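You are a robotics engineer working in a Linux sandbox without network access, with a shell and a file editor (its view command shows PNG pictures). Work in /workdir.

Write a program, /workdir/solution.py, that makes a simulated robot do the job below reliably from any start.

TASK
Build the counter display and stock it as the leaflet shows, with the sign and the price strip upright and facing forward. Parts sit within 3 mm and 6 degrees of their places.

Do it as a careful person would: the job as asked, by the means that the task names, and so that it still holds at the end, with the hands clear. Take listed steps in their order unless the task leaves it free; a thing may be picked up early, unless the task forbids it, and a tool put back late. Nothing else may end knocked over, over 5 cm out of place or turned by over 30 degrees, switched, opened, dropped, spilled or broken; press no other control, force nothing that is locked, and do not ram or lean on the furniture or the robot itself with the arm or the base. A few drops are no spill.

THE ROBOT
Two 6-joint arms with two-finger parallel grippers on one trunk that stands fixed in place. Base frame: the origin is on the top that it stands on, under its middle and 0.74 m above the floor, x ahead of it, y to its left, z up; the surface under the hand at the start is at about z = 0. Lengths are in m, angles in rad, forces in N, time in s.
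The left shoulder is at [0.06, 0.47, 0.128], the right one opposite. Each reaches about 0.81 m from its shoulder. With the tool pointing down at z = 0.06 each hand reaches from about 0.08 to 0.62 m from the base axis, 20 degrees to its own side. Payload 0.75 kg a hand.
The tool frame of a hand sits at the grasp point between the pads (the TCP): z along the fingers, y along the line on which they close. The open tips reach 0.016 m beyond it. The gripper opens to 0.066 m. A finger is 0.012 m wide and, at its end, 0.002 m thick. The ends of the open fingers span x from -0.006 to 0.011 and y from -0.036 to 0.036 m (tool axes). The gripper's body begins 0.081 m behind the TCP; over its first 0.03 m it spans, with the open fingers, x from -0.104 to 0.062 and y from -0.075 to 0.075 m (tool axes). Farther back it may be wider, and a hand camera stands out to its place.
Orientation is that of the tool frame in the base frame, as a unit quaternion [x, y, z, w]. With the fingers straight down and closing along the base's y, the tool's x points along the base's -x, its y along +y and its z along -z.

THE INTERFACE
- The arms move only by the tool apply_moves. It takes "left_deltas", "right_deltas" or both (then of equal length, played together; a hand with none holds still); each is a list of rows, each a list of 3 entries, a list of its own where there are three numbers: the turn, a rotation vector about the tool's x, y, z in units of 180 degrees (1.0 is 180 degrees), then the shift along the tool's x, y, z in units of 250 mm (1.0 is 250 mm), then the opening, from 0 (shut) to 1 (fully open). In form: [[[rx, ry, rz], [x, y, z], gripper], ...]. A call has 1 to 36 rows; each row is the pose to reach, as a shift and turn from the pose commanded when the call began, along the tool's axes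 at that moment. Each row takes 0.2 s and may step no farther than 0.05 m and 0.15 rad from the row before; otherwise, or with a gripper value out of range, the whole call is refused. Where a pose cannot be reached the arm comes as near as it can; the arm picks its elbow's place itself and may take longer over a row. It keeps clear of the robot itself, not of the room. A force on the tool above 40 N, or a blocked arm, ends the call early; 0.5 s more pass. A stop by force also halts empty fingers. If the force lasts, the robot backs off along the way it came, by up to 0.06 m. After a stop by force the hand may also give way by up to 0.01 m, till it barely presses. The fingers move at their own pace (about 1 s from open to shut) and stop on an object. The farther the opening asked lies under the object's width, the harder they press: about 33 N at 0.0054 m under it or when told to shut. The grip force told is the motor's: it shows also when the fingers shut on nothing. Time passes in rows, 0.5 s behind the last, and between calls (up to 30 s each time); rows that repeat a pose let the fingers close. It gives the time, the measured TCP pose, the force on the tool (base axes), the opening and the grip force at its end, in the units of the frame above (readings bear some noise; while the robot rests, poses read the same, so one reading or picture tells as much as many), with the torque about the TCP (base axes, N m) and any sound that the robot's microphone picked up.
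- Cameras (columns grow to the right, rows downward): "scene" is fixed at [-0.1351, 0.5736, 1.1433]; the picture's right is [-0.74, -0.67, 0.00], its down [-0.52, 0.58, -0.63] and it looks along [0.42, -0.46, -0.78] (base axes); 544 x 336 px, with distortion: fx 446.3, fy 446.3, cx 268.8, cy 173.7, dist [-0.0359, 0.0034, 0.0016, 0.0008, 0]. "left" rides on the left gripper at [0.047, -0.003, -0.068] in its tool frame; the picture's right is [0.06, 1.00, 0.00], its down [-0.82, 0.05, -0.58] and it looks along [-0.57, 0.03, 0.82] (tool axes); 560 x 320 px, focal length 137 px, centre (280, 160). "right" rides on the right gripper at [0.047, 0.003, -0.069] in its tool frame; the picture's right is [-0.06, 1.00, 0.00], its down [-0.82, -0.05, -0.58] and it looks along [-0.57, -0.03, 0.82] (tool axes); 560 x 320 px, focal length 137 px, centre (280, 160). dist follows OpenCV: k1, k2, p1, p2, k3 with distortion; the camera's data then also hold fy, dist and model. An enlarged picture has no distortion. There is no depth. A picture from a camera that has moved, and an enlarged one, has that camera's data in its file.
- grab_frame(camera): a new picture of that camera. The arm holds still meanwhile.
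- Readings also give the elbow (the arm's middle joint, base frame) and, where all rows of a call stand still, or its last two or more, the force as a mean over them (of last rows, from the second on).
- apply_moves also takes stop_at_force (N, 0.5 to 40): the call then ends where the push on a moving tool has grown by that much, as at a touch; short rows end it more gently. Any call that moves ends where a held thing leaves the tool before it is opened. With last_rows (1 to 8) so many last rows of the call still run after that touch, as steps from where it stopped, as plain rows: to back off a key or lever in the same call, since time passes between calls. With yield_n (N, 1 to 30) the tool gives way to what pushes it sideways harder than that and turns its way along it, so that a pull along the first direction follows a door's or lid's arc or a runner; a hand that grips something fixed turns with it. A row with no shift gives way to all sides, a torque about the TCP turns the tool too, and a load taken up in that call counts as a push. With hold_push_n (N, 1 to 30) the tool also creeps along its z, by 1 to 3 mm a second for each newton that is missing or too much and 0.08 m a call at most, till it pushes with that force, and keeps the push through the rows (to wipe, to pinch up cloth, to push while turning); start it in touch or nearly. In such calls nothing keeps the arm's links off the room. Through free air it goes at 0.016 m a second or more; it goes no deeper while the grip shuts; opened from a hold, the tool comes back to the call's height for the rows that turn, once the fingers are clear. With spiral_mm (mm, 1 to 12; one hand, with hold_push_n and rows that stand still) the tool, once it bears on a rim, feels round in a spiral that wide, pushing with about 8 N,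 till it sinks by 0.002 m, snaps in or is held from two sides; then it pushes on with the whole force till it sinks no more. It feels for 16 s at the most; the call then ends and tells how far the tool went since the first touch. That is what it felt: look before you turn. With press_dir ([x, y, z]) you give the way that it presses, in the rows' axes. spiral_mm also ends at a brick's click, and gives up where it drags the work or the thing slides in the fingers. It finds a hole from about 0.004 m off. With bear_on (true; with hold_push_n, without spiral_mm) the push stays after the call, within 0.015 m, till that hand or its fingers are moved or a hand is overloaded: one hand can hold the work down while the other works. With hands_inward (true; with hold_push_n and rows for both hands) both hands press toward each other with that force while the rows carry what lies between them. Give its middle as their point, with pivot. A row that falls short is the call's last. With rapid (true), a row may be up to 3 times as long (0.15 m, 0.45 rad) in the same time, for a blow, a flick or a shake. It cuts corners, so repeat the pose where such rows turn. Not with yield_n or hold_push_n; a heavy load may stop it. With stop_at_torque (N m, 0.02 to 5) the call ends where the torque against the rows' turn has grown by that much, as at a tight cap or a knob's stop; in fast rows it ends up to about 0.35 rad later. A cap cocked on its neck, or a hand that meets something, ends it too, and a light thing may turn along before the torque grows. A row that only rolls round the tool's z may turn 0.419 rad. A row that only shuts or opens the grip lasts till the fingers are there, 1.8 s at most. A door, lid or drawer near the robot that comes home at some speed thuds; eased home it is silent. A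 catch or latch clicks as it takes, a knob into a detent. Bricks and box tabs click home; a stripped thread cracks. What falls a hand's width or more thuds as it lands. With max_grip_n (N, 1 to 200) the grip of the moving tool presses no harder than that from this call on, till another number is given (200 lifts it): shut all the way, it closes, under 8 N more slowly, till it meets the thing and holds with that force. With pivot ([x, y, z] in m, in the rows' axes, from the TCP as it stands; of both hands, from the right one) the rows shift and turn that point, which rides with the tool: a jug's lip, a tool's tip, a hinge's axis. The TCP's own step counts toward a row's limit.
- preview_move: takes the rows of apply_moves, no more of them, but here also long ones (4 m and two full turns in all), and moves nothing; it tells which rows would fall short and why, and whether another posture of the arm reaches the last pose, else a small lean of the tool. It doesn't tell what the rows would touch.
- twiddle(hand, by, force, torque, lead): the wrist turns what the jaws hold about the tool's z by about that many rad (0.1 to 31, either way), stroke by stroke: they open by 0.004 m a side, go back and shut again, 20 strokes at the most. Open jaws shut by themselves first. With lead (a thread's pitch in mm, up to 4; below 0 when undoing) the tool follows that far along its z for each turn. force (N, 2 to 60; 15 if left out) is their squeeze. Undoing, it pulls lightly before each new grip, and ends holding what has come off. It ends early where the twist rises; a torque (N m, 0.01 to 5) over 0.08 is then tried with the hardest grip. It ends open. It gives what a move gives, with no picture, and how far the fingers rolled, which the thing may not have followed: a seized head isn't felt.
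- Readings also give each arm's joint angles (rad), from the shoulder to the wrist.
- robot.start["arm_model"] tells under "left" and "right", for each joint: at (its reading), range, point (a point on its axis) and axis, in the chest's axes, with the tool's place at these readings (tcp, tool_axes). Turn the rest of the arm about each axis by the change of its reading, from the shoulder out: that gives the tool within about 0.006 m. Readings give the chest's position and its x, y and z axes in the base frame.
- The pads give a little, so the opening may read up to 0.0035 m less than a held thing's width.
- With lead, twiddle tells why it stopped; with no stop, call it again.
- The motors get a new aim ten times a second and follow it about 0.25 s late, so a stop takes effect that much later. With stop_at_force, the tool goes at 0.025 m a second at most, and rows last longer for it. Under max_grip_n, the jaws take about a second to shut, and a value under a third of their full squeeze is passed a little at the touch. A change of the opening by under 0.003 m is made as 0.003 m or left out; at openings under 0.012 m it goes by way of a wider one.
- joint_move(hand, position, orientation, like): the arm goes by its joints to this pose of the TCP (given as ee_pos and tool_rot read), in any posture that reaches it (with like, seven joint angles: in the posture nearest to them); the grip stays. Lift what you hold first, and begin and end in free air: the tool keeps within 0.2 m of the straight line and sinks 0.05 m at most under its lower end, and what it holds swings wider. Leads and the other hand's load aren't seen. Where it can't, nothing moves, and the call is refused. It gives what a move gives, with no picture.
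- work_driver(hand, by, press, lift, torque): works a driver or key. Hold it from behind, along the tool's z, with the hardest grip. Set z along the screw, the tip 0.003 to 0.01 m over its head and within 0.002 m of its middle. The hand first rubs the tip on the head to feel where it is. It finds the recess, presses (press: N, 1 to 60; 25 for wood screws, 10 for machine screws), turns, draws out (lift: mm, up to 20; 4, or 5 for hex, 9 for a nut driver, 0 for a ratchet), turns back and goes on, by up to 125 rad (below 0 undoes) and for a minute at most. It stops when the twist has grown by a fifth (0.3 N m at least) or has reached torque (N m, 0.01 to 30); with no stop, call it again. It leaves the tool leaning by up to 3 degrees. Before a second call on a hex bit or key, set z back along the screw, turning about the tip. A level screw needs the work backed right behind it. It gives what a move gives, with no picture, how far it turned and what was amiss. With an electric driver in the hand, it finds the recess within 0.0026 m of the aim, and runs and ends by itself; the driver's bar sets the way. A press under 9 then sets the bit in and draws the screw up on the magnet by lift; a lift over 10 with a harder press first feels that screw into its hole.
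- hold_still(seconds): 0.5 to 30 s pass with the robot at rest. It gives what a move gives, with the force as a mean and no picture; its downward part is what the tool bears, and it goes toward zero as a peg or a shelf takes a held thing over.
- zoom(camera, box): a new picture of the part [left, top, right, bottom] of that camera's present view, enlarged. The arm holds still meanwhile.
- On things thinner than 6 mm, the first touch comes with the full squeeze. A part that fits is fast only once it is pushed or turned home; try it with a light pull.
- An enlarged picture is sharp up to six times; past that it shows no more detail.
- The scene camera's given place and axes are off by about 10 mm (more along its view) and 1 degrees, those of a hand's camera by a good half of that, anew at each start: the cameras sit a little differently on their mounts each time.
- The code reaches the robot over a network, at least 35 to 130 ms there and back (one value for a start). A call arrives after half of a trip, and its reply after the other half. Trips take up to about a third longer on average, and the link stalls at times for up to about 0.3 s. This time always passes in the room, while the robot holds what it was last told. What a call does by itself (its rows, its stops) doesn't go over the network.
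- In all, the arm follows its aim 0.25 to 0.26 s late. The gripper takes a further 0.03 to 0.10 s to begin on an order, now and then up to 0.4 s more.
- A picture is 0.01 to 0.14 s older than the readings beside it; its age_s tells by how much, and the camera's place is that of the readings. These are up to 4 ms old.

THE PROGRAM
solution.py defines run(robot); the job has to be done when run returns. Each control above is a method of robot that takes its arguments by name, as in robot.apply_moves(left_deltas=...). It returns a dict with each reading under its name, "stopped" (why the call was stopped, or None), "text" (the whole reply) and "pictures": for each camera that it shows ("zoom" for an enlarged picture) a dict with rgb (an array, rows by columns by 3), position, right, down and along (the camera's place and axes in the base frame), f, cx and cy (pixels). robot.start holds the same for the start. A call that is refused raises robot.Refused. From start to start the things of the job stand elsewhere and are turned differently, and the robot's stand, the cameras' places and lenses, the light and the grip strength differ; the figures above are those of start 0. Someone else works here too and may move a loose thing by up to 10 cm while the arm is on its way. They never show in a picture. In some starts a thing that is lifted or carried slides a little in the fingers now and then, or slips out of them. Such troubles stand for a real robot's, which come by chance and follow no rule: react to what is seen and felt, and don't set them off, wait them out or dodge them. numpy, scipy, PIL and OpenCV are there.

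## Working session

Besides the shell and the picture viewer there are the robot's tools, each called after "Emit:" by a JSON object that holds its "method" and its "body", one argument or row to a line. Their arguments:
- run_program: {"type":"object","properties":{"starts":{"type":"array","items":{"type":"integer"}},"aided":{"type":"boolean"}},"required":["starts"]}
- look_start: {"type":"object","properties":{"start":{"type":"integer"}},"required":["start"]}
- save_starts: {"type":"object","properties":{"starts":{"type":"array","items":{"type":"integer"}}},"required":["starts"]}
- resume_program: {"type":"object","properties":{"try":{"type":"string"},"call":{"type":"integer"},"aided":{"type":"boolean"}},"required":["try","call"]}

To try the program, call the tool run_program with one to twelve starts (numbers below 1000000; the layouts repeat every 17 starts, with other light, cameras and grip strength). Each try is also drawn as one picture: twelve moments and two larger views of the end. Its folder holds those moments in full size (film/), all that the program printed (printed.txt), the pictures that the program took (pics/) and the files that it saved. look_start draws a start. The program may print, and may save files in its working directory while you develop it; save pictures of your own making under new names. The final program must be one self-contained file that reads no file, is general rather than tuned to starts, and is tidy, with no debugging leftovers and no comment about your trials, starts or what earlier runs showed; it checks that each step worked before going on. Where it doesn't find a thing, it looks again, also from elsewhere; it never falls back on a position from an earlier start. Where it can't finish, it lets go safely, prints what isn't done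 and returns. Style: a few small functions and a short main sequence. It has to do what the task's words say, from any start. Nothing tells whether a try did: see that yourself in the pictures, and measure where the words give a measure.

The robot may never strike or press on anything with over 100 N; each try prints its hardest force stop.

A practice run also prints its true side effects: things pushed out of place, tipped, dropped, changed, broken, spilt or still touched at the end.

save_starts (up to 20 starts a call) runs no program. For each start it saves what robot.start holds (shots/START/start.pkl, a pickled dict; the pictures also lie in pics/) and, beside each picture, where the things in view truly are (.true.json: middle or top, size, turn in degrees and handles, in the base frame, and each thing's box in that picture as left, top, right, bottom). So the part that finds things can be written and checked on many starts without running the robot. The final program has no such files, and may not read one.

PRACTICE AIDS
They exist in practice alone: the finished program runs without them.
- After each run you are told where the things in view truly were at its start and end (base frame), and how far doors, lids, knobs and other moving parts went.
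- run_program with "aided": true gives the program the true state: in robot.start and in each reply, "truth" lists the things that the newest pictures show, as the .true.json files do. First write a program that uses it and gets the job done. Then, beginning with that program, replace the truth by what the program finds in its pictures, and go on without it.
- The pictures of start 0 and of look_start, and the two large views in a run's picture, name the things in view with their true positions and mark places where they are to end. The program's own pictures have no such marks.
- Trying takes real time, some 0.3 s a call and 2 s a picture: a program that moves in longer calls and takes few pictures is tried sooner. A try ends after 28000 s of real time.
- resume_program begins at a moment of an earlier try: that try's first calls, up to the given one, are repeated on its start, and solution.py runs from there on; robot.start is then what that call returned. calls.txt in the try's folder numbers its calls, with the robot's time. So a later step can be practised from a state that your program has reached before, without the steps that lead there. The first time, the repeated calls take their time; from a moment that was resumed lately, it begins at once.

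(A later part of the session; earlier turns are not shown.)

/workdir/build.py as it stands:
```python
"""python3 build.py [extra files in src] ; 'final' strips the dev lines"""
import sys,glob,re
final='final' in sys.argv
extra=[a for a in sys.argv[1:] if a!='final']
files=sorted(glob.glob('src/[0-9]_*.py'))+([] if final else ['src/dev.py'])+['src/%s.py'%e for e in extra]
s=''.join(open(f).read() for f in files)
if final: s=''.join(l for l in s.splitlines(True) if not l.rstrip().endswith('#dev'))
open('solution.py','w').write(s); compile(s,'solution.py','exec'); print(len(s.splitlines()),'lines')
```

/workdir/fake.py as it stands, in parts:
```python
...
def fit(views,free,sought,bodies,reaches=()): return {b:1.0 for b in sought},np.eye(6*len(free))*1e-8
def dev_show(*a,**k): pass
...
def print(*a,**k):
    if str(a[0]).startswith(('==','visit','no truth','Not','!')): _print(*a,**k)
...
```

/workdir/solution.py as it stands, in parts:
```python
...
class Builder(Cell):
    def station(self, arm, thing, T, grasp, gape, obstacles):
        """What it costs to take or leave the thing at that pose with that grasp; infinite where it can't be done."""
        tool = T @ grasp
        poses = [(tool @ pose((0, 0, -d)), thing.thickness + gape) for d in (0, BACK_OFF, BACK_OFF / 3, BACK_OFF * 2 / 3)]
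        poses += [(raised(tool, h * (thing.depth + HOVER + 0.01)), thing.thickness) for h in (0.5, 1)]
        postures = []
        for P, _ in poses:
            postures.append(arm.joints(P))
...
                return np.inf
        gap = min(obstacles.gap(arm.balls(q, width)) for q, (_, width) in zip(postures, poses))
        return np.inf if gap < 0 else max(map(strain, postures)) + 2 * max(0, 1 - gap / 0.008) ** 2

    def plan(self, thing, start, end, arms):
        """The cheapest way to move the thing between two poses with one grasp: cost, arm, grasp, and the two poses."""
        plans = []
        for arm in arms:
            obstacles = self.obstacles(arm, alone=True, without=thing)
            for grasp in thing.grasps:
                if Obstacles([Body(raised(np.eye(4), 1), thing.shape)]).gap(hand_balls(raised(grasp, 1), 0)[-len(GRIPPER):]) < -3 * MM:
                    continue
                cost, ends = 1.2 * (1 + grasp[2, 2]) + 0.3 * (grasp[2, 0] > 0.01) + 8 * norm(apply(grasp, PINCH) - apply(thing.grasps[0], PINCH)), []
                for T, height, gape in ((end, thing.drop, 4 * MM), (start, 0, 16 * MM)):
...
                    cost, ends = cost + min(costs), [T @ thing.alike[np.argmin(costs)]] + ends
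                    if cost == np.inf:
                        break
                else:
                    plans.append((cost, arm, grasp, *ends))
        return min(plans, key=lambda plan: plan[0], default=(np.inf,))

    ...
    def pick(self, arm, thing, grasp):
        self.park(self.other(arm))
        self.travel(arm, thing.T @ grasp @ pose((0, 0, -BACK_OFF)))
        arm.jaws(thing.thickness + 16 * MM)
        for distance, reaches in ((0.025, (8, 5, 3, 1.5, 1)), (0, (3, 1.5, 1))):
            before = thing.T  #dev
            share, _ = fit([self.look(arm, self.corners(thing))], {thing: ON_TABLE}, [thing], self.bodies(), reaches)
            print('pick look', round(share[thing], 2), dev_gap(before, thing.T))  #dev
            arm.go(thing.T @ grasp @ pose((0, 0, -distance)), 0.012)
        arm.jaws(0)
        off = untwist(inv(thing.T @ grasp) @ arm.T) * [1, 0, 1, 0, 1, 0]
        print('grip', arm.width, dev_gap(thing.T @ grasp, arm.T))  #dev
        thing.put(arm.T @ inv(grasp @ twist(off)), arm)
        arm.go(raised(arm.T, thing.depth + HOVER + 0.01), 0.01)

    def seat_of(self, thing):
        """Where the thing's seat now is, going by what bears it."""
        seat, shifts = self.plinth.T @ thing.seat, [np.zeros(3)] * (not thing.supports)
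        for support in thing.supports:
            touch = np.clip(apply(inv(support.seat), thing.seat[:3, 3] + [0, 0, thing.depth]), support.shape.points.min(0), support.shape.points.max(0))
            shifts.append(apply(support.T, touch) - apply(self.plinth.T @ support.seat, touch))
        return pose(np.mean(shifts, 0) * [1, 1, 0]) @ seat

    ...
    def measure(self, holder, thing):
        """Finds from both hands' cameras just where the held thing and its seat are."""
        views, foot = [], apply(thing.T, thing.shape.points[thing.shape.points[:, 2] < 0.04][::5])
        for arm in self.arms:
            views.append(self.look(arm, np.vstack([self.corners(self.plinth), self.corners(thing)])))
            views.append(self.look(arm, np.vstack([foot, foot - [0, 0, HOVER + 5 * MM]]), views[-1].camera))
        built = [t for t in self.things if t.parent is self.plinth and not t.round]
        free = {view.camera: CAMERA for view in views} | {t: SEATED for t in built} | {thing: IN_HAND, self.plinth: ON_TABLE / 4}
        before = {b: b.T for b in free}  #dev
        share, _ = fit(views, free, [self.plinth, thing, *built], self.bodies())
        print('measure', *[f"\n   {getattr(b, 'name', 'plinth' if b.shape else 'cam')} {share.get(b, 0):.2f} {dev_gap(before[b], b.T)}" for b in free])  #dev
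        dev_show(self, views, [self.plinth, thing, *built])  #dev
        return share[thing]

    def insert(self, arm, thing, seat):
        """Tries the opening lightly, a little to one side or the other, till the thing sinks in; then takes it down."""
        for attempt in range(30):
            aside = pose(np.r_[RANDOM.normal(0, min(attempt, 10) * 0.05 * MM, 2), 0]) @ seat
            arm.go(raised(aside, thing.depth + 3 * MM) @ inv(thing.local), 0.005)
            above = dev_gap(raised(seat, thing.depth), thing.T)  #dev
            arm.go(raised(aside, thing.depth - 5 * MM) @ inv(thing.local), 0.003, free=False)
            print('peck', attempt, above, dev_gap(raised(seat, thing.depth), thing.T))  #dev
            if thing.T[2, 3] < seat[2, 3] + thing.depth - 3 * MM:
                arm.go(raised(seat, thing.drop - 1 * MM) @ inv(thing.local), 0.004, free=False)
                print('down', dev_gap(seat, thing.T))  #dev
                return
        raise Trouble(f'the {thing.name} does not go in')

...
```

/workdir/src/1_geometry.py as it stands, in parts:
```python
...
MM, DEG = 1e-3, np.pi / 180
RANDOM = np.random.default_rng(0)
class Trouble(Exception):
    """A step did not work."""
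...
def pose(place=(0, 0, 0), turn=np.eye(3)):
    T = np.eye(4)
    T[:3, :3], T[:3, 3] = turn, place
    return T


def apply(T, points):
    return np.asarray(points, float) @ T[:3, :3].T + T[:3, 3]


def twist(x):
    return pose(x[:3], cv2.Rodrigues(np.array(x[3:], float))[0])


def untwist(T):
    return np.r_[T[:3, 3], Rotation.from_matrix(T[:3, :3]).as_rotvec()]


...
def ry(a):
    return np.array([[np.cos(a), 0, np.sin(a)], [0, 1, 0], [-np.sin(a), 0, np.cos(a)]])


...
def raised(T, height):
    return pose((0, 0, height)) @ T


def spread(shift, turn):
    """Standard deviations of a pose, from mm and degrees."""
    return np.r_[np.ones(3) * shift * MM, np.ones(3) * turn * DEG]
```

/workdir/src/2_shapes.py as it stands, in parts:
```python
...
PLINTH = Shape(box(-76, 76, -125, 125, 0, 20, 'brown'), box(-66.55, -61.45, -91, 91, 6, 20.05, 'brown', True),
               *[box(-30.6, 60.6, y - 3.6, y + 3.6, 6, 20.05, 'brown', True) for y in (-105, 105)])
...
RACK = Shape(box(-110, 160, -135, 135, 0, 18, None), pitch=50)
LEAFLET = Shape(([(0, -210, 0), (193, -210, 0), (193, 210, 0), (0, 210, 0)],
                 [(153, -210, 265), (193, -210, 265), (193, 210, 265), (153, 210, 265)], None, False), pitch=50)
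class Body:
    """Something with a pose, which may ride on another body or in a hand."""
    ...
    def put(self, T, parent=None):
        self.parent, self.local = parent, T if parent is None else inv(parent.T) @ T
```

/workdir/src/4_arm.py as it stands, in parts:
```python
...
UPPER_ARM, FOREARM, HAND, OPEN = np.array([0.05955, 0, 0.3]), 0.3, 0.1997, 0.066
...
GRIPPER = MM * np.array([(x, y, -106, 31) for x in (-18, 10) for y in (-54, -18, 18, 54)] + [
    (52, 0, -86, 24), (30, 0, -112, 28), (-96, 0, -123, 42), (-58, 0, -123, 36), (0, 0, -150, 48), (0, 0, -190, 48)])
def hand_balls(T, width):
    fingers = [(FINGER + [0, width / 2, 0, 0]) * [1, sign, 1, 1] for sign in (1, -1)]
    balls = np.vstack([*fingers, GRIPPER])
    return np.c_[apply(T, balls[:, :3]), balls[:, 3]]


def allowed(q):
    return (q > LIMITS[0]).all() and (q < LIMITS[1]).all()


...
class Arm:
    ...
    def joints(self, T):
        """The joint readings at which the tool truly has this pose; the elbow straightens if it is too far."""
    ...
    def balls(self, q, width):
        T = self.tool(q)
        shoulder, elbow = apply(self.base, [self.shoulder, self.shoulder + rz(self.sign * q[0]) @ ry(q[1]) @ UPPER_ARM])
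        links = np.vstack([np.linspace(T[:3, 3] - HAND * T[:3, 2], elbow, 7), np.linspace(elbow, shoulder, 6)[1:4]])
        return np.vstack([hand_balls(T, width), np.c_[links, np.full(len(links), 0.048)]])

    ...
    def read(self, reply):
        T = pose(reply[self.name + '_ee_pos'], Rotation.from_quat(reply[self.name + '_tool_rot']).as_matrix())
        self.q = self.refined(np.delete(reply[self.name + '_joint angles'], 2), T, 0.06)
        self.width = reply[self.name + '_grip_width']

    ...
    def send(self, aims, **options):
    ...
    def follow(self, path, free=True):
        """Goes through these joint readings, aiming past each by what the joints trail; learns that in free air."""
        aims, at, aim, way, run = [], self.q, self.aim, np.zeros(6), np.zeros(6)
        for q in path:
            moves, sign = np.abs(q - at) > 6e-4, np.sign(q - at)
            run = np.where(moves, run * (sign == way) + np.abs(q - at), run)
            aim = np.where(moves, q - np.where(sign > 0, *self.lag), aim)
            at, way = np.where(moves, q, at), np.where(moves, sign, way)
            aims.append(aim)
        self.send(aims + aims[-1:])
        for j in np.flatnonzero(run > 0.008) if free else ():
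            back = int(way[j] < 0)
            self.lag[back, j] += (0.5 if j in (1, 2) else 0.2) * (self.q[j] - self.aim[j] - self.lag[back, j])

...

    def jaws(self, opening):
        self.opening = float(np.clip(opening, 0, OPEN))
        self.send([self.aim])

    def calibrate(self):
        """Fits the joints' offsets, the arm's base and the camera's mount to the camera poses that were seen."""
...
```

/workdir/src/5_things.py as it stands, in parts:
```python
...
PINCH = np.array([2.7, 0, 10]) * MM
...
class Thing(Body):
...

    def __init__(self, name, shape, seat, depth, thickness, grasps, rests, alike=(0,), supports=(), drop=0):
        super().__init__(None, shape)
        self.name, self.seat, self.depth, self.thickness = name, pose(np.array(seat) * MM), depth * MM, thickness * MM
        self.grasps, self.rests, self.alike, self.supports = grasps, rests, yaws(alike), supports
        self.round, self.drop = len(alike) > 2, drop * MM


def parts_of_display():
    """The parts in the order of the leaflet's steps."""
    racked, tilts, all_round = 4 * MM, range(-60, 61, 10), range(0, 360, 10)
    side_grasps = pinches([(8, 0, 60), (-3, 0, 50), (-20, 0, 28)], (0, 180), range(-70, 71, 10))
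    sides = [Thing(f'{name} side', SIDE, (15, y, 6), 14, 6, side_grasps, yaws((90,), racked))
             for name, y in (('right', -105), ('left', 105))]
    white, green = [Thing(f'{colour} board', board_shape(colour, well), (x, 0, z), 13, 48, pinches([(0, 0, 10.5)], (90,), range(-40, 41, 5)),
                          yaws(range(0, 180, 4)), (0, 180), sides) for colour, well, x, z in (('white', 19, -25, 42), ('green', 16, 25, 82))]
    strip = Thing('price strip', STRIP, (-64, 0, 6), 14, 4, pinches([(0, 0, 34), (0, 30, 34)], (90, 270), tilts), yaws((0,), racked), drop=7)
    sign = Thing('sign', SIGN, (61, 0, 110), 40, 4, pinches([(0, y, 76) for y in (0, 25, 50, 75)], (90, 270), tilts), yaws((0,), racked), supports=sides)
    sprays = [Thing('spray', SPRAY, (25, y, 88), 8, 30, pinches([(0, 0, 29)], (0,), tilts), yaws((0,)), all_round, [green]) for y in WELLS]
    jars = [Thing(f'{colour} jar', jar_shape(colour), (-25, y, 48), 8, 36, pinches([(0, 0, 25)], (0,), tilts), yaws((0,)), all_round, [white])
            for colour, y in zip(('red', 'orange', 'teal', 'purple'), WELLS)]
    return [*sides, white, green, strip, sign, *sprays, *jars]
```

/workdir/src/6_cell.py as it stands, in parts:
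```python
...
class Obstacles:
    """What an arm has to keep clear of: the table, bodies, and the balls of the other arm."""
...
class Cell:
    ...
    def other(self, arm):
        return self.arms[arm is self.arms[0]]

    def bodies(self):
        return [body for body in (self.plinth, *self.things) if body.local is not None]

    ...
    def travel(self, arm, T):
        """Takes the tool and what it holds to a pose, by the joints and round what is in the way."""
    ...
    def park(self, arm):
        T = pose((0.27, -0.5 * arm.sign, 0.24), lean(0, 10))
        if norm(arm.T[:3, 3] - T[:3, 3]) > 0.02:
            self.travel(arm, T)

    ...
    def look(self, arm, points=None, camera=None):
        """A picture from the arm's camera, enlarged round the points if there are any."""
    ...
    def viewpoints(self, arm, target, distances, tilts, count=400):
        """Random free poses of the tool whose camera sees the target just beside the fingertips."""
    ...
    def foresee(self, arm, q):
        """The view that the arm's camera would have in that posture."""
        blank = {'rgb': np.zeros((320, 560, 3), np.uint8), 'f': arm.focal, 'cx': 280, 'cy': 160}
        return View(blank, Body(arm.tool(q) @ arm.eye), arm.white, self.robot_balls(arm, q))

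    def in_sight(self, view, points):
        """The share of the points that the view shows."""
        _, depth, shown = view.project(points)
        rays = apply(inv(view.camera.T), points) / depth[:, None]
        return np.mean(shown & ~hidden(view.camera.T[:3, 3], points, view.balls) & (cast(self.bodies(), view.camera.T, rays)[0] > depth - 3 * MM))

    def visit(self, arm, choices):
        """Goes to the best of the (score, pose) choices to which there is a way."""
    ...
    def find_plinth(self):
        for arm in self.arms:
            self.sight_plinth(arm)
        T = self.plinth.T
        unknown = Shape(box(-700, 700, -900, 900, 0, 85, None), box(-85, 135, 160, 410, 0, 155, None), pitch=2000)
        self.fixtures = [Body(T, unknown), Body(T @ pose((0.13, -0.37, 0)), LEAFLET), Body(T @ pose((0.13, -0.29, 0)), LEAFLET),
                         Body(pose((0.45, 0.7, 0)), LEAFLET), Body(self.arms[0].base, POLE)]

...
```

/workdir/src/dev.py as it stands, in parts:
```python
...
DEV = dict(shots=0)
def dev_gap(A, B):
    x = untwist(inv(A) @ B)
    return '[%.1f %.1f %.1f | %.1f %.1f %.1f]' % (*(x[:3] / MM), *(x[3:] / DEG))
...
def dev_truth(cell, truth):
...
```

View /workdir/tmp/a.png

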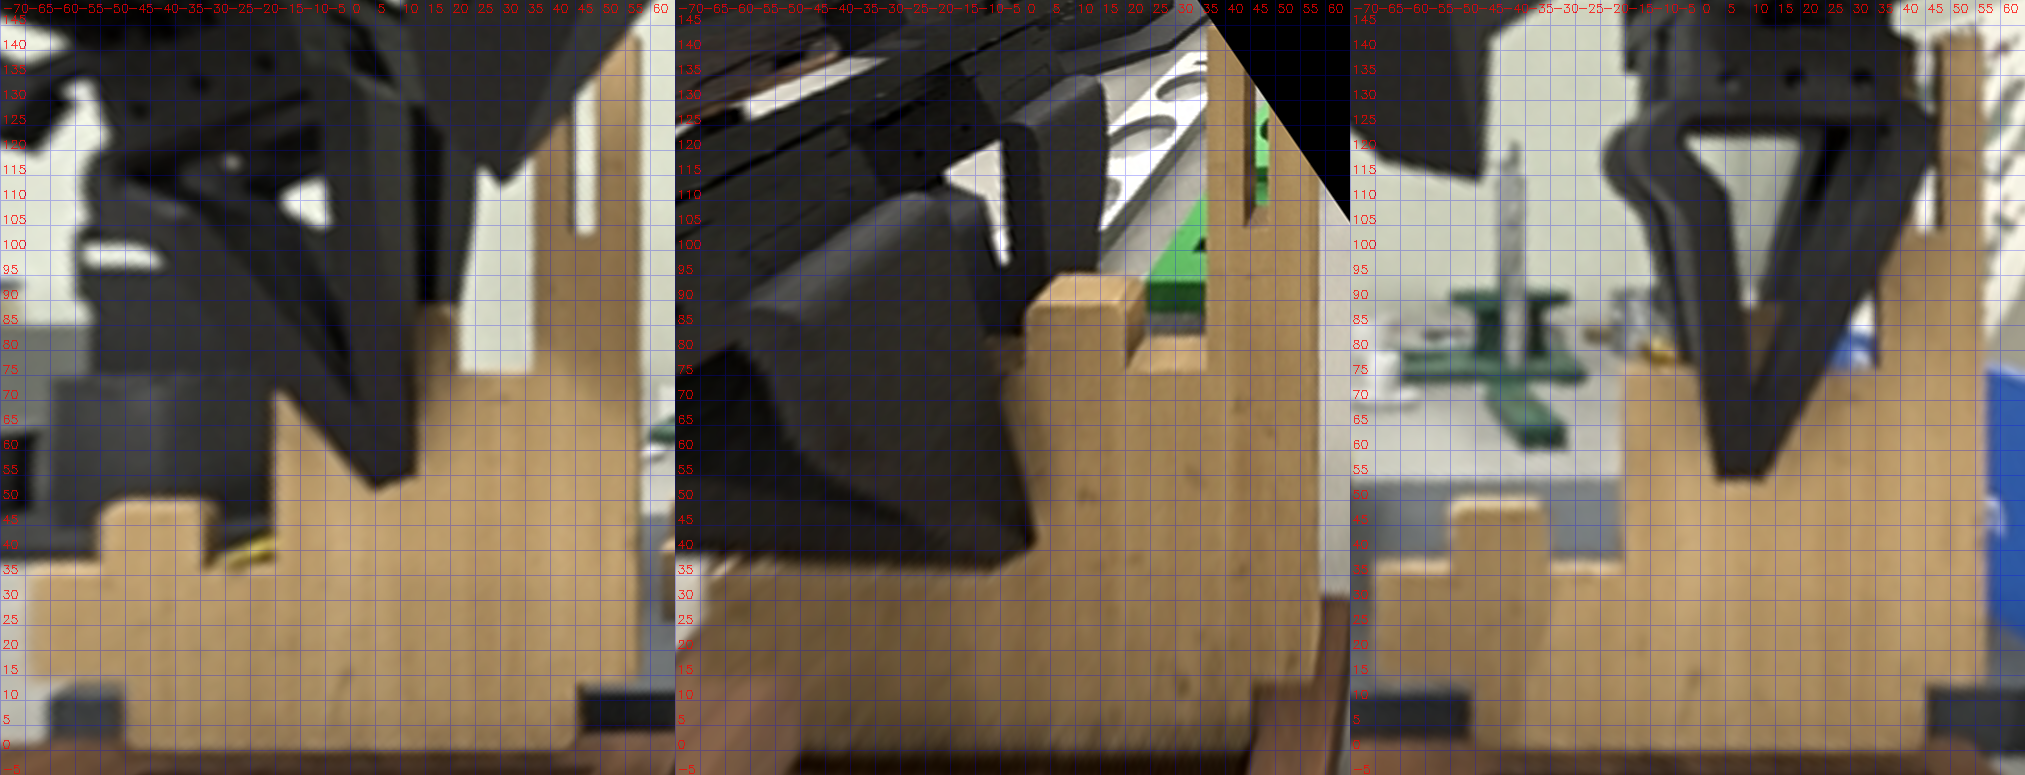

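```bash
cd /workdir && cat > src/7_job.py <<'E'


# ---------------------------------------------------------------- handling the parts

CLEAR, HOVER, GAPE = 0.05, 8 * MM, 16 * MM
ON_TABLE = spread(np.array([10, 10, 0.3]), np.array([0.1, 0.1, 5]))
SLIDE = spread(np.array([6, 0.3, 6]), np.array([0.5, 10, 0.5]))
LOOSE, CAMERA = spread(1, 0.8), spread(1.5, 0.4)


class Builder(Cell):

    def station(self, arm, thing, T, grasp, gape, obstacles):
        """What it costs to take or leave the thing at that pose with that grasp; infinite where it can't be done."""
        postures = []
        for height in np.linspace(max(CLEAR, thing.depth + 0.025), 0, 4):
            postures.append(arm.joints(raised(T @ grasp, height)))
            if not allowed(postures[-1]) or np.abs(postures[-1] - postures[0]).max() > 1:
                return np.inf
        gap = min(obstacles.gap(arm.balls(q, thing.thickness + gape)) for q in postures)
        return np.inf if gap < 0 else max(map(strain, postures)) + 2 * max(0, 1 - gap / 0.008) ** 2

    def plan(self, thing, start, end, arms):
        """The cheapest way to move the thing between two poses with one grasp: cost, arm, grasp, and the two poses."""
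        plans, itself = [], Obstacles([Body(raised(np.eye(4), 1), thing.shape)])
        for arm in arms:
            obstacles = self.obstacles(arm, alone=True, without=thing)
            for grasp in thing.grasps:
                if itself.gap(hand_balls(raised(grasp, 1), 0)[-len(GRIPPER):]) < -3 * MM:
                    continue
                cost, ends = 1.2 * (1 + grasp[2, 2]) + 0.3 * (grasp[2, 0] > 0.01) + 8 * norm(apply(grasp, PINCH) - apply(thing.grasps[0], PINCH)), []
                for T, height, gape in ((end, thing.drop, 4 * MM), (start, 0, GAPE)):
                    costs = [self.station(arm, thing, raised(T @ turn, height), grasp, gape, obstacles) for turn in thing.alike]
                    cost, ends = cost + min(costs), [T @ thing.alike[np.argmin(costs)]] + ends
                    if cost == np.inf:
                        break
                else:
                    plans.append((cost, arm, grasp, *ends))
        return min(plans, key=lambda plan: plan[0], default=(np.inf,))

    def corners(self, body):
        return apply(body.T, body.shape.points[::5])

    def pick(self, arm, thing, grasp):
        self.park(self.other(arm))
        self.travel(arm, raised(thing.T @ grasp, CLEAR))
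        arm.jaws(thing.thickness + GAPE)
        for height, reaches in ((0.022, (8, 5, 3, 1.5, 1)), (0, (3, 1.5, 1))):
            before = thing.T  #dev
            share, _ = fit([self.look(arm, self.corners(thing))], {thing: ON_TABLE}, [thing], self.bodies(), reaches)
            print('pick look', round(share[thing], 2), dev_gap(before, thing.T))  #dev
            arm.go(raised(thing.T @ grasp, height), 0.012)
        arm.settle(thing.T @ grasp)
        arm.jaws(0)
        off = untwist(inv(thing.T @ grasp) @ arm.T) * [1, 0, 1, 0, 1, 0]
        print('grip', arm.width, dev_gap(thing.T @ grasp, arm.T))  #dev
        thing.put(arm.T @ inv(grasp @ twist(off)), arm)
        arm.go(raised(arm.T, thing.depth + 0.025), 0.01)

    def seat_of(self, thing):
        """Where the thing's seat now is, going by what bears it."""
        seat, shifts = self.plinth.T @ thing.seat, [np.zeros(3)] * (not thing.supports)
        for support in thing.supports:
            touch = np.clip(apply(inv(support.seat), thing.seat[:3, 3] + [0, 0, thing.depth]), support.shape.points.min(0), support.shape.points.max(0))
            shifts.append(apply(support.T, touch) - apply(self.plinth.T @ support.seat, touch))
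        return pose(np.mean(shifts, 0) * [1, 1, 0]) @ seat

    def watch(self, holder, thing):
        """Brings the free arm's camera to where it sees the held thing's foot broadside, from another side than the holder's."""
        arm, foot = self.other(holder), thing.T[:3, 3]
        low = apply(thing.T, RANDOM.permutation(thing.shape.points[thing.shape.points[:, 2] < 0.03])[:40])
        length = np.linalg.svd(low - low.mean(0))[2][0] * (not thing.round)
        around = apply(self.plinth.T, PLINTH.points[::20])
        own, choices = foot - (holder.T @ holder.eye)[:3, 3], []
        for T, q in self.viewpoints(arm, foot, (0.18, 0.33), (25, 80), 1500):
            view = self.foresee(arm, q)
            way = foot - view.camera.T[:3, 3]
            angles = norm(np.cross(way, own)) / norm(way) / norm(own) * (1 - 0.9 * (way @ length / norm(way)) ** 2)
            choices.append((self.in_sight(view, low) * self.in_sight(view, around) ** 0.5 * angles / norm(way) ** 0.3, T))
        self.visit(arm, choices)

    def fit_held(self, arm, thing, views, free={}, sought=()):
        """Finds how the thing sits in the fingers, trying further turns and shifts between them if the first fit is poor."""
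        pinch = Body(arm.T @ pose(PINCH))
        thing.put(thing.T, pinch)
        free = free | {pinch: SLIDE, thing: LOOSE}
        before, results = {body: body.local for body in free}, []
        for turn in (0, 7, -7, 15, -15, 25, -25):
            for body in free:
                body.local = before[body]
            pinch.local = pinch.local @ pose(turn=ry(turn * DEG))
            share, _ = fit(views, free, [thing, *sought], self.bodies(), (9, 6, 4, 2.5, 1.5, 1))
            results.append((share[thing], {body: body.local for body in free}))
            print('  held', turn, dev_gap(before[pinch] @ before[thing], thing.T), *[f"{getattr(b, 'name', 'plinth')} {share[b]:.2f} {dev_gap(before[b], b.local) if b is not thing else ''}" for b in share])  #dev
            if share[thing] > 0.65:
                break
        share, poses = max(results, key=lambda result: result[0])
        for body in free:
            body.local = poses[body]
        thing.put(thing.T, arm)
        dev_show(self, views, [thing, *sought])  #dev
        return share

    def measure(self, holder, thing):
        """Finds from both hands' cameras just where the held thing and its seat are."""
        views, foot = [], apply(thing.T, thing.shape.points[thing.shape.points[:, 2] < 0.04][::5])
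        for arm in self.arms:
            views.append(self.look(arm, np.vstack([self.corners(self.plinth), self.corners(thing)])))
            if thing.shape.radius < 0.1:
                views.append(self.look(arm, np.vstack([foot, foot - [0, 0, HOVER + 5 * MM]]), views[-1].camera))
        built = [t for t in self.things if t.parent is self.plinth and not t.round]
        free = {view.camera: CAMERA for view in views} | {t: LOOSE for t in built} | {self.plinth: ON_TABLE / 4}
        return self.fit_held(holder, thing, views, free, [self.plinth, *built])

    def heights(self, thing, seat):
        """How far each point of the thing's foot is above where it belongs."""
        foot = thing.shape.points[thing.shape.points[:, 2] < 0.1 * MM]
        return (apply(thing.T, foot) - apply(seat, foot))[:, 2]

    def peck(self, arm, thing, seat, wide):
        """Tries the opening lightly, a little to one side or the other, till the thing sinks in."""
        for _ in range(3):
            aside = pose(np.r_[RANDOM.normal(0, wide, 2), 0]) @ seat
            arm.go(raised(aside, thing.depth + 3 * MM) @ inv(thing.local), 0.005)
            above = dev_gap(raised(seat, thing.depth), thing.T)  #dev
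            arm.go(raised(aside, thing.depth - 4 * MM) @ inv(thing.local), 0.003, free=False)
            print('peck', above, dev_gap(raised(seat, thing.depth), thing.T))  #dev
            if self.heights(thing, seat).mean() < thing.depth - 2 * MM:
                return True

    def insert(self, arm, thing, seat):
        for attempt in range(10):
            self.measure(arm, thing)
            heights = self.heights(thing, seat())
            print('heights', (heights.min() / MM).round(1), (heights.max() / MM).round(1), dev_gap(seat(), thing.T))  #dev
            if heights.max() < thing.drop + 2 * MM:
                return
            if heights.max() < thing.depth - 2 * MM or self.peck(arm, thing, seat(), min(attempt, 4) * 0.12 * MM):
                arm.go(raised(seat(), thing.drop - 1 * MM) @ inv(thing.local), 0.004, free=False)
        raise Trouble(f'the {thing.name} does not go in')

    def move(self, thing, end):
        cost, arm, grasp, start, goal = self.plan(thing, thing.T, end(), self.arms)
        print('==', thing.name, arm.name, round(cost, 2), 'tilt', round(np.degrees(np.arcsin(-grasp[2, 0]))), (apply(grasp, PINCH) / MM).round(), arm.joints(goal @ grasp).round(2))  #dev
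        turn = inv(end()) @ goal
        thing.put(start)
        self.pick(arm, thing, grasp)
        self.fit_held(arm, thing, [self.look(arm, self.corners(thing))])
        front = pose(self.plinth.T[:3, 0] * -thing.ahead)
        self.travel(arm, front @ front @ raised(end() @ turn, thing.depth + 0.025) @ inv(thing.local))
        self.fit_held(arm, thing, [self.look(arm, self.corners(thing))])
        arm.go(front @ raised(end() @ turn, thing.depth + HOVER) @ inv(thing.local), 0.008)
        self.watch(arm, thing)
        self.insert(arm, thing, lambda: end() @ turn)
        arm.jaws(thing.thickness + 5 * MM)
        thing.put(end(), self.plinth)
        arm.go(raised(arm.T, CLEAR), 0.012)
        arm.jaws(OPEN)
E
python3 - <<'E'
s=open('src/4_arm.py').read()
s=s.replace('''    def jaws(self''','''    def settle(self, T):
        for _ in range(3):
            if norm((self.T - T)[:3, 3]) > 1.3 * MM:
                self.go(T)

    def jaws(self''')
s=s.replace("""        self.send(aims + aims[-1:])
""","""        self.send(aims + aims[-1:])
        DEV.setdefault('moves', []).append(dict(arm=self.name, q=self.q, aim=self.aim, way=way, run=run, want=path[-1], free=free, held=self.opening == 0))  #dev
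""")
open('src/4_arm.py','w').write(s)
s=open('src/5_things.py').read()
s=s.replace("supports=(), drop=0):","supports=(), drop=0, ahead=0):").replace("self.round, self.drop = len(alike) > 2, drop * MM","self.round, self.drop, self.ahead = len(alike) > 2, drop * MM, ahead * MM")
s=s.replace("(0, 180), sides) for","(0, 180), sides, ahead=8) for").replace("all_round, [white])","all_round, [white], ahead=3)").replace("drop=7)","drop=7, ahead=3)")
open('src/5_things.py','w').write(s)
E
cat > src/exp1.py <<'E'
def run(robot):
    try: go(robot)
    finally: pickle.dump(DEV, open('dev.pkl', 'wb'))
def go(robot):
    job = Builder(robot)
    job.find_plinth()
    for arm in job.arms: job.calibrate(arm)
    for thing, T in dev_truth(job, robot.start['truth']).items(): thing.put(T)
    job.fixtures = [Body(job.plinth.T @ pose((0, 0.285, 0)), RACK), Body(job.plinth.T @ pose((0.18, -0.32, 0)), LEAFLET), *job.fixtures[-2:]]
    right, left, white, green, strip, sign, *goods = job.things
    for thing in job.things:
        if job.plan(thing, thing.T, job.seat_of(thing), job.arms)[0] > 4:
            if thing is not right: print('== skip', thing.name); continue
            job.move(right, lambda: job.plinth.T @ left.seat)
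        job.move(thing, lambda: job.seat_of(thing))
    for arm in job.arms: job.park(arm)
E
python3 build.py exp1 && python3 fake.py 13 9 2>&1 | tail -40
```

```text
941 lines
START 13
== right side left 0.07 tilt 20 [ 8.  0. 60.] [ 1.07  0.37  1.62 -0.36  1.01  1.24]
== right side right 1.41 tilt 40 [ 8.  0. 60.] [ 1.17  0.25  1.95 -0.9   0.86  1.75]
== left side left 0.0 tilt 0 [ 8.  0. 60.] [ 0.94  0.48  1.4  -0.    1.26  0.94]
== white board right 0.32 tilt 0 [ 0.  0. 10.] [ 1.1   0.6   1.24  0.    1.3  -0.47]
== green board right 0.41 tilt 5 [ 0.  0. 10.] [ 1.    0.61  1.09  0.05  1.37 -0.58]
== price strip left 1.51 tilt 0 [ 0.  0. 34.] [ 1.2   0.69  1.12  0.    1.33 -0.37]
== sign left 0.28 tilt 40 [ 0.  0. 76.] [ 0.85  0.43  1.23  0.54  0.99 -0.91]
== spray left 0.07 tilt 20 [ 0.  0. 29.] [ 1.1   0.41  1.38 -0.33  1.21  1.2 ]
== spray left 0.51 tilt 40 [ 0.  0. 29.] [ 1.27  0.6   1.19 -0.72  1.33  1.62]
== spray right 0.24 tilt 20 [ 0.  0. 29.] [ 1.06  0.35  1.48 -0.2   1.02  0.61]
== spray right 0.24 tilt 30 [ 0.  0. 29.] [ 1.03  0.14  1.83 -0.37  0.74  0.73]
== red jar right 0.23 tilt 30 [ 0.  0. 25.] [ 1.28  0.56  1.33 -0.45  0.9   0.98]
== orange jar left 0.9 tilt 30 [ 0.  0. 25.] [ 1.3   0.71  1.06 -0.51  1.52  1.89]
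== teal jar right 0.18 tilt 30 [ 0.  0. 25.] [ 1.21  0.27  1.81 -0.51  0.71  1.01]
== purple jar right 0.16 tilt 30 [ 0.  0. 25.] [ 1.16  0.14  2.   -0.52  0.64  1.  ]
calls 272 rows 2627 cpu 33
START 9
== right side left 0.07 tilt 20 [ 8.  0. 60.] [ 0.98  0.45  1.49 -0.34  1.03  1.13]
== right side right 1.12 tilt 50 [-3.  0. 50.] [ 1.14  0.34  1.96 -1.2   0.84  1.99]
== left side left 0.0 tilt 0 [ 8.  0. 60.] [ 0.86  0.59  1.21 -0.    1.34  0.86]
== white board right 0.32 tilt 0 [ 0.  0. 10.] [ 1.01  0.68  1.1  -0.    1.36  2.58]
== green board right 0.61 tilt 10 [ 0.  0. 11.] [ 0.9   0.67  0.99  0.11  1.35 -0.69]
== price strip left 1.57 tilt 10 [ 0.  0. 34.] [ 1.08  0.65  1.21  0.09  1.13 -0.52]
== sign left 0.54 tilt 40 [ 0. 25. 76.] [ 0.74  0.5   1.12  0.57  1.08 -0.99]
== spray left 0.04 tilt 10 [ 0.  0. 29.] [ 0.95  0.57  1.09 -0.14  1.39  0.97]
== spray left 1.19 tilt 60 [ 0.  0. 29.] [ 1.27  0.81  0.99 -1.05  1.5   1.79]
== spray right 0.24 tilt 20 [ 0.  0. 29.] [ 0.96  0.44  1.33 -0.17  1.06  0.5 ]
== spray right 0.24 tilt 30 [ 0.  0. 29.] [ 0.93  0.22  1.72 -0.3   0.74  0.58]
== red jar right 0.16 tilt 30 [ 0.  0. 25.] [ 1.21  0.67  1.14 -0.46  1.02  1.04]
== orange jar right 1.85 tilt 50 [ 0.  0. 25.] [ 1.27  0.46  1.67 -1.12  0.74  1.69]
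== teal jar right 0.18 tilt 30 [ 0.  0. 25.] [ 1.1   0.33  1.72 -0.44  0.69  0.85]
== skip purple jar
calls 262 rows 2599 cpu 30
```

```bash
cd /workdir; ls; wc -l src/*; cat src/1_geometry.py src/2_shapes.py
```

```text
an1.py
an2.py
an3.py
build.py
core.py
dev.pkl
dry.py
exp.py
fake.py
lib0.py
mont.py
off.py
old
pics
rect.py
runs
shots
showlog.py
solution.py
src
start0
tmp
vis.py
vis2.py
   63 src/1_geometry.py
   80 src/2_shapes.py
  196 src/3_vision.py
  171 src/4_arm.py
   41 src/5_things.py
  178 src/6_cell.py
  158 src/7_job.py
   38 src/dev.py
   16 src/exp1.py
   19 src/exp_pole.py
  960 total
"""Builds and stocks the counter display with two arms."""
import itertools

import cv2
import numpy as np
from numpy.linalg import inv, norm
from scipy.optimize import least_squares
from scipy.spatial import ConvexHull
from scipy.spatial.distance import cdist
from scipy.spatial.transform import Rotation

MM, DEG = 1e-3, np.pi / 180
RANDOM = np.random.default_rng(0)


class Trouble(Exception):
    """A step did not work."""


# ---------------------------------------------------------------- poses (4 x 4 matrices)

def pose(place=(0, 0, 0), turn=np.eye(3)):
    T = np.eye(4)
    T[:3, :3], T[:3, 3] = turn, place
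    return T


def apply(T, points):
    return np.asarray(points, float) @ T[:3, :3].T + T[:3, 3]


def twist(x):
    return pose(x[:3], cv2.Rodrigues(np.array(x[3:], float))[0])


def untwist(T):
    return np.r_[T[:3, 3], Rotation.from_matrix(T[:3, :3]).as_rotvec()]


def rx(a):
    return np.array([[1, 0, 0], [0, np.cos(a), -np.sin(a)], [0, np.sin(a), np.cos(a)]])


def ry(a):
    return np.array([[np.cos(a), 0, np.sin(a)], [0, 1, 0], [-np.sin(a), 0, np.cos(a)]])


def rz(a):
    return np.array([[np.cos(a), -np.sin(a), 0], [np.sin(a), np.cos(a), 0], [0, 0, 1]])


def lean(azimuth, tilt, roll=0):
    """Tool axes whose fingers point `tilt` degrees off straight down, toward `azimuth`."""
    return rz(azimuth * DEG) @ ry(np.pi - tilt * DEG) @ rz(roll * DEG)


def raised(T, height):
    return pose((0, 0, height)) @ T


def spread(shift, turn):
    """Standard deviations of a pose, from mm and degrees."""
    return np.r_[np.ones(3) * shift * MM, np.ones(3) * turn * DEG]


# ---------------------------------------------------------------- shapes of the things (mm)

def box(x0, x1, y0, y1, z0, z1, colour, hollow=False):
    ring = [(x0, y0), (x1, y0), (x1, y1), (x0, y1)]
    return [(*p, z0) for p in ring], [(*p, z1) for p in ring], colour, hollow


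def drum(r0, r1, z0, z1, colour, hollow=False, y=0):
    angles = np.arange(28) * np.pi / 14
    low, high = ([(r * np.cos(a), y + r * np.sin(a), z) for a in angles] for r, z in ((r0, z0), (r1, z1)))
    return low, high, colour, hollow


class Shape:
    """Convex parts of one colour each, points with tangents along their edges, and probes just inside (1) and
    outside (-1) of those. The origin is the middle of the foot."""

    def __init__(self, *parts, pitch=4):
        self.parts, self.probes, points, tangents = [], [], [], []
        for low, high, colour, hollow in parts:
            low, high = np.array(low) * MM, np.array(high) * MM
            planes = np.unique(ConvexHull(np.vstack([low, high])).equations.round(6), axis=0)
            self.parts.append((planes, colour, hollow))
            edges = [(high, np.roll(high, 1, 0))] + [(low, high), (low, np.roll(low, 1, 0))] * (not hollow)
            first = len(points)
            for a, b in itertools.chain(*(zip(*ends) for ends in edges)):
                count = max(1, round(norm(b - a) / (pitch * MM)))
                points += [a + (b - a) * (k + 0.5) / count for k in range(count)]
                tangents += [(b - a) / norm(b - a)] * count
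            for point in RANDOM.permutation(points[first:])[:40] if colour and not hollow else ():
                outward = planes[np.abs(planes @ [*point, 1]) < 1e-5, :3].sum(0)
                self.probes += [(point - 2 * MM * outward, colour, 1), (point + 5 * MM * outward, colour, -1)]
        self.points, self.tangents = np.array(points), np.array(tangents)
        self.centre = (self.points.min(0) + self.points.max(0)) / 2
        self.radius = norm(self.points - self.centre, axis=1).max() + 3 * MM


WELLS = (75, 25, -25, -75)


def board_shape(colour, well):
    return Shape(box(-24, 24, -121, 121, 0, 14, colour),
                 *[box(-11, 11, y - 3.6, y + 3.6, 1, 14.05, colour, True) for y in (-105, 105)],
                 *[drum(well, well, 6, 14.05, colour, True, y) for y in WELLS])


def jar_shape(colour):
    return Shape(drum(17.8, 17.8, 0, 3.5, None), drum(18, 18, 3.5, 33.7, colour), pitch=2.5)


PLINTH = Shape(box(-76, 76, -125, 125, 0, 20, 'brown'), box(-66.55, -61.45, -91, 91, 6, 20.05, 'brown', True),
               *[box(-30.6, 60.6, y - 3.6, y + 3.6, 6, 20.05, 'brown', True) for y in (-105, 105)])
SIDE = Shape(*[box(x0, x1, -3, 3, z0, z1, 'wood') for x0, x1, z0, z1 in (
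    (-45, 45, 0, 20), (-65, 57, 14, 36), (-50, -30, 30, 49), (-15, 57, 30, 76), (0, 20, 70, 89),
    (36, 57, 70, 104), (36, 43.5, 100, 144), (48.5, 57, 100, 144))], pitch=3)
SIGN = Shape(box(-2, 2, -115, 115, 0, 85, 'blue'))
STRIP = Shape(box(-2, 2, -90, 90, 0, 36, 'yellow'), pitch=3)
SPRAY = Shape(drum(15, 15, 0, 36.5, 'bottle'), drum(15.1, 15.1, 16, 26, 'blue'), drum(15, 8, 36.5, 44, None),
              drum(10.5, 10.5, 45, 58, 'lime'), drum(8, 7.7, 58, 78, None), pitch=2.5)
POLE = Shape(drum(65, 65, 0, 70, None), drum(45, 45, 0, 900, None), pitch=1000)
RACK = Shape(box(-110, 160, -135, 135, 0, 18, None), pitch=50)
LEAFLET = Shape(([(0, -210, 0), (193, -210, 0), (193, 210, 0), (0, 210, 0)],
                 [(153, -210, 265), (193, -210, 265), (193, 210, 265), (153, 210, 265)], None, False), pitch=50)


class Body:
    """Something with a pose, which may ride on another body or in a hand."""

    def __init__(self, T, shape=None, parent=None):
        self.shape = shape
        self.put(T, parent)

    @property
    def T(self):
        return self.local if self.parent is None else self.parent.T @ self.local

    def put(self, T, parent=None):
        self.parent, self.local = parent, T if parent is None else inv(parent.T) @ T
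```

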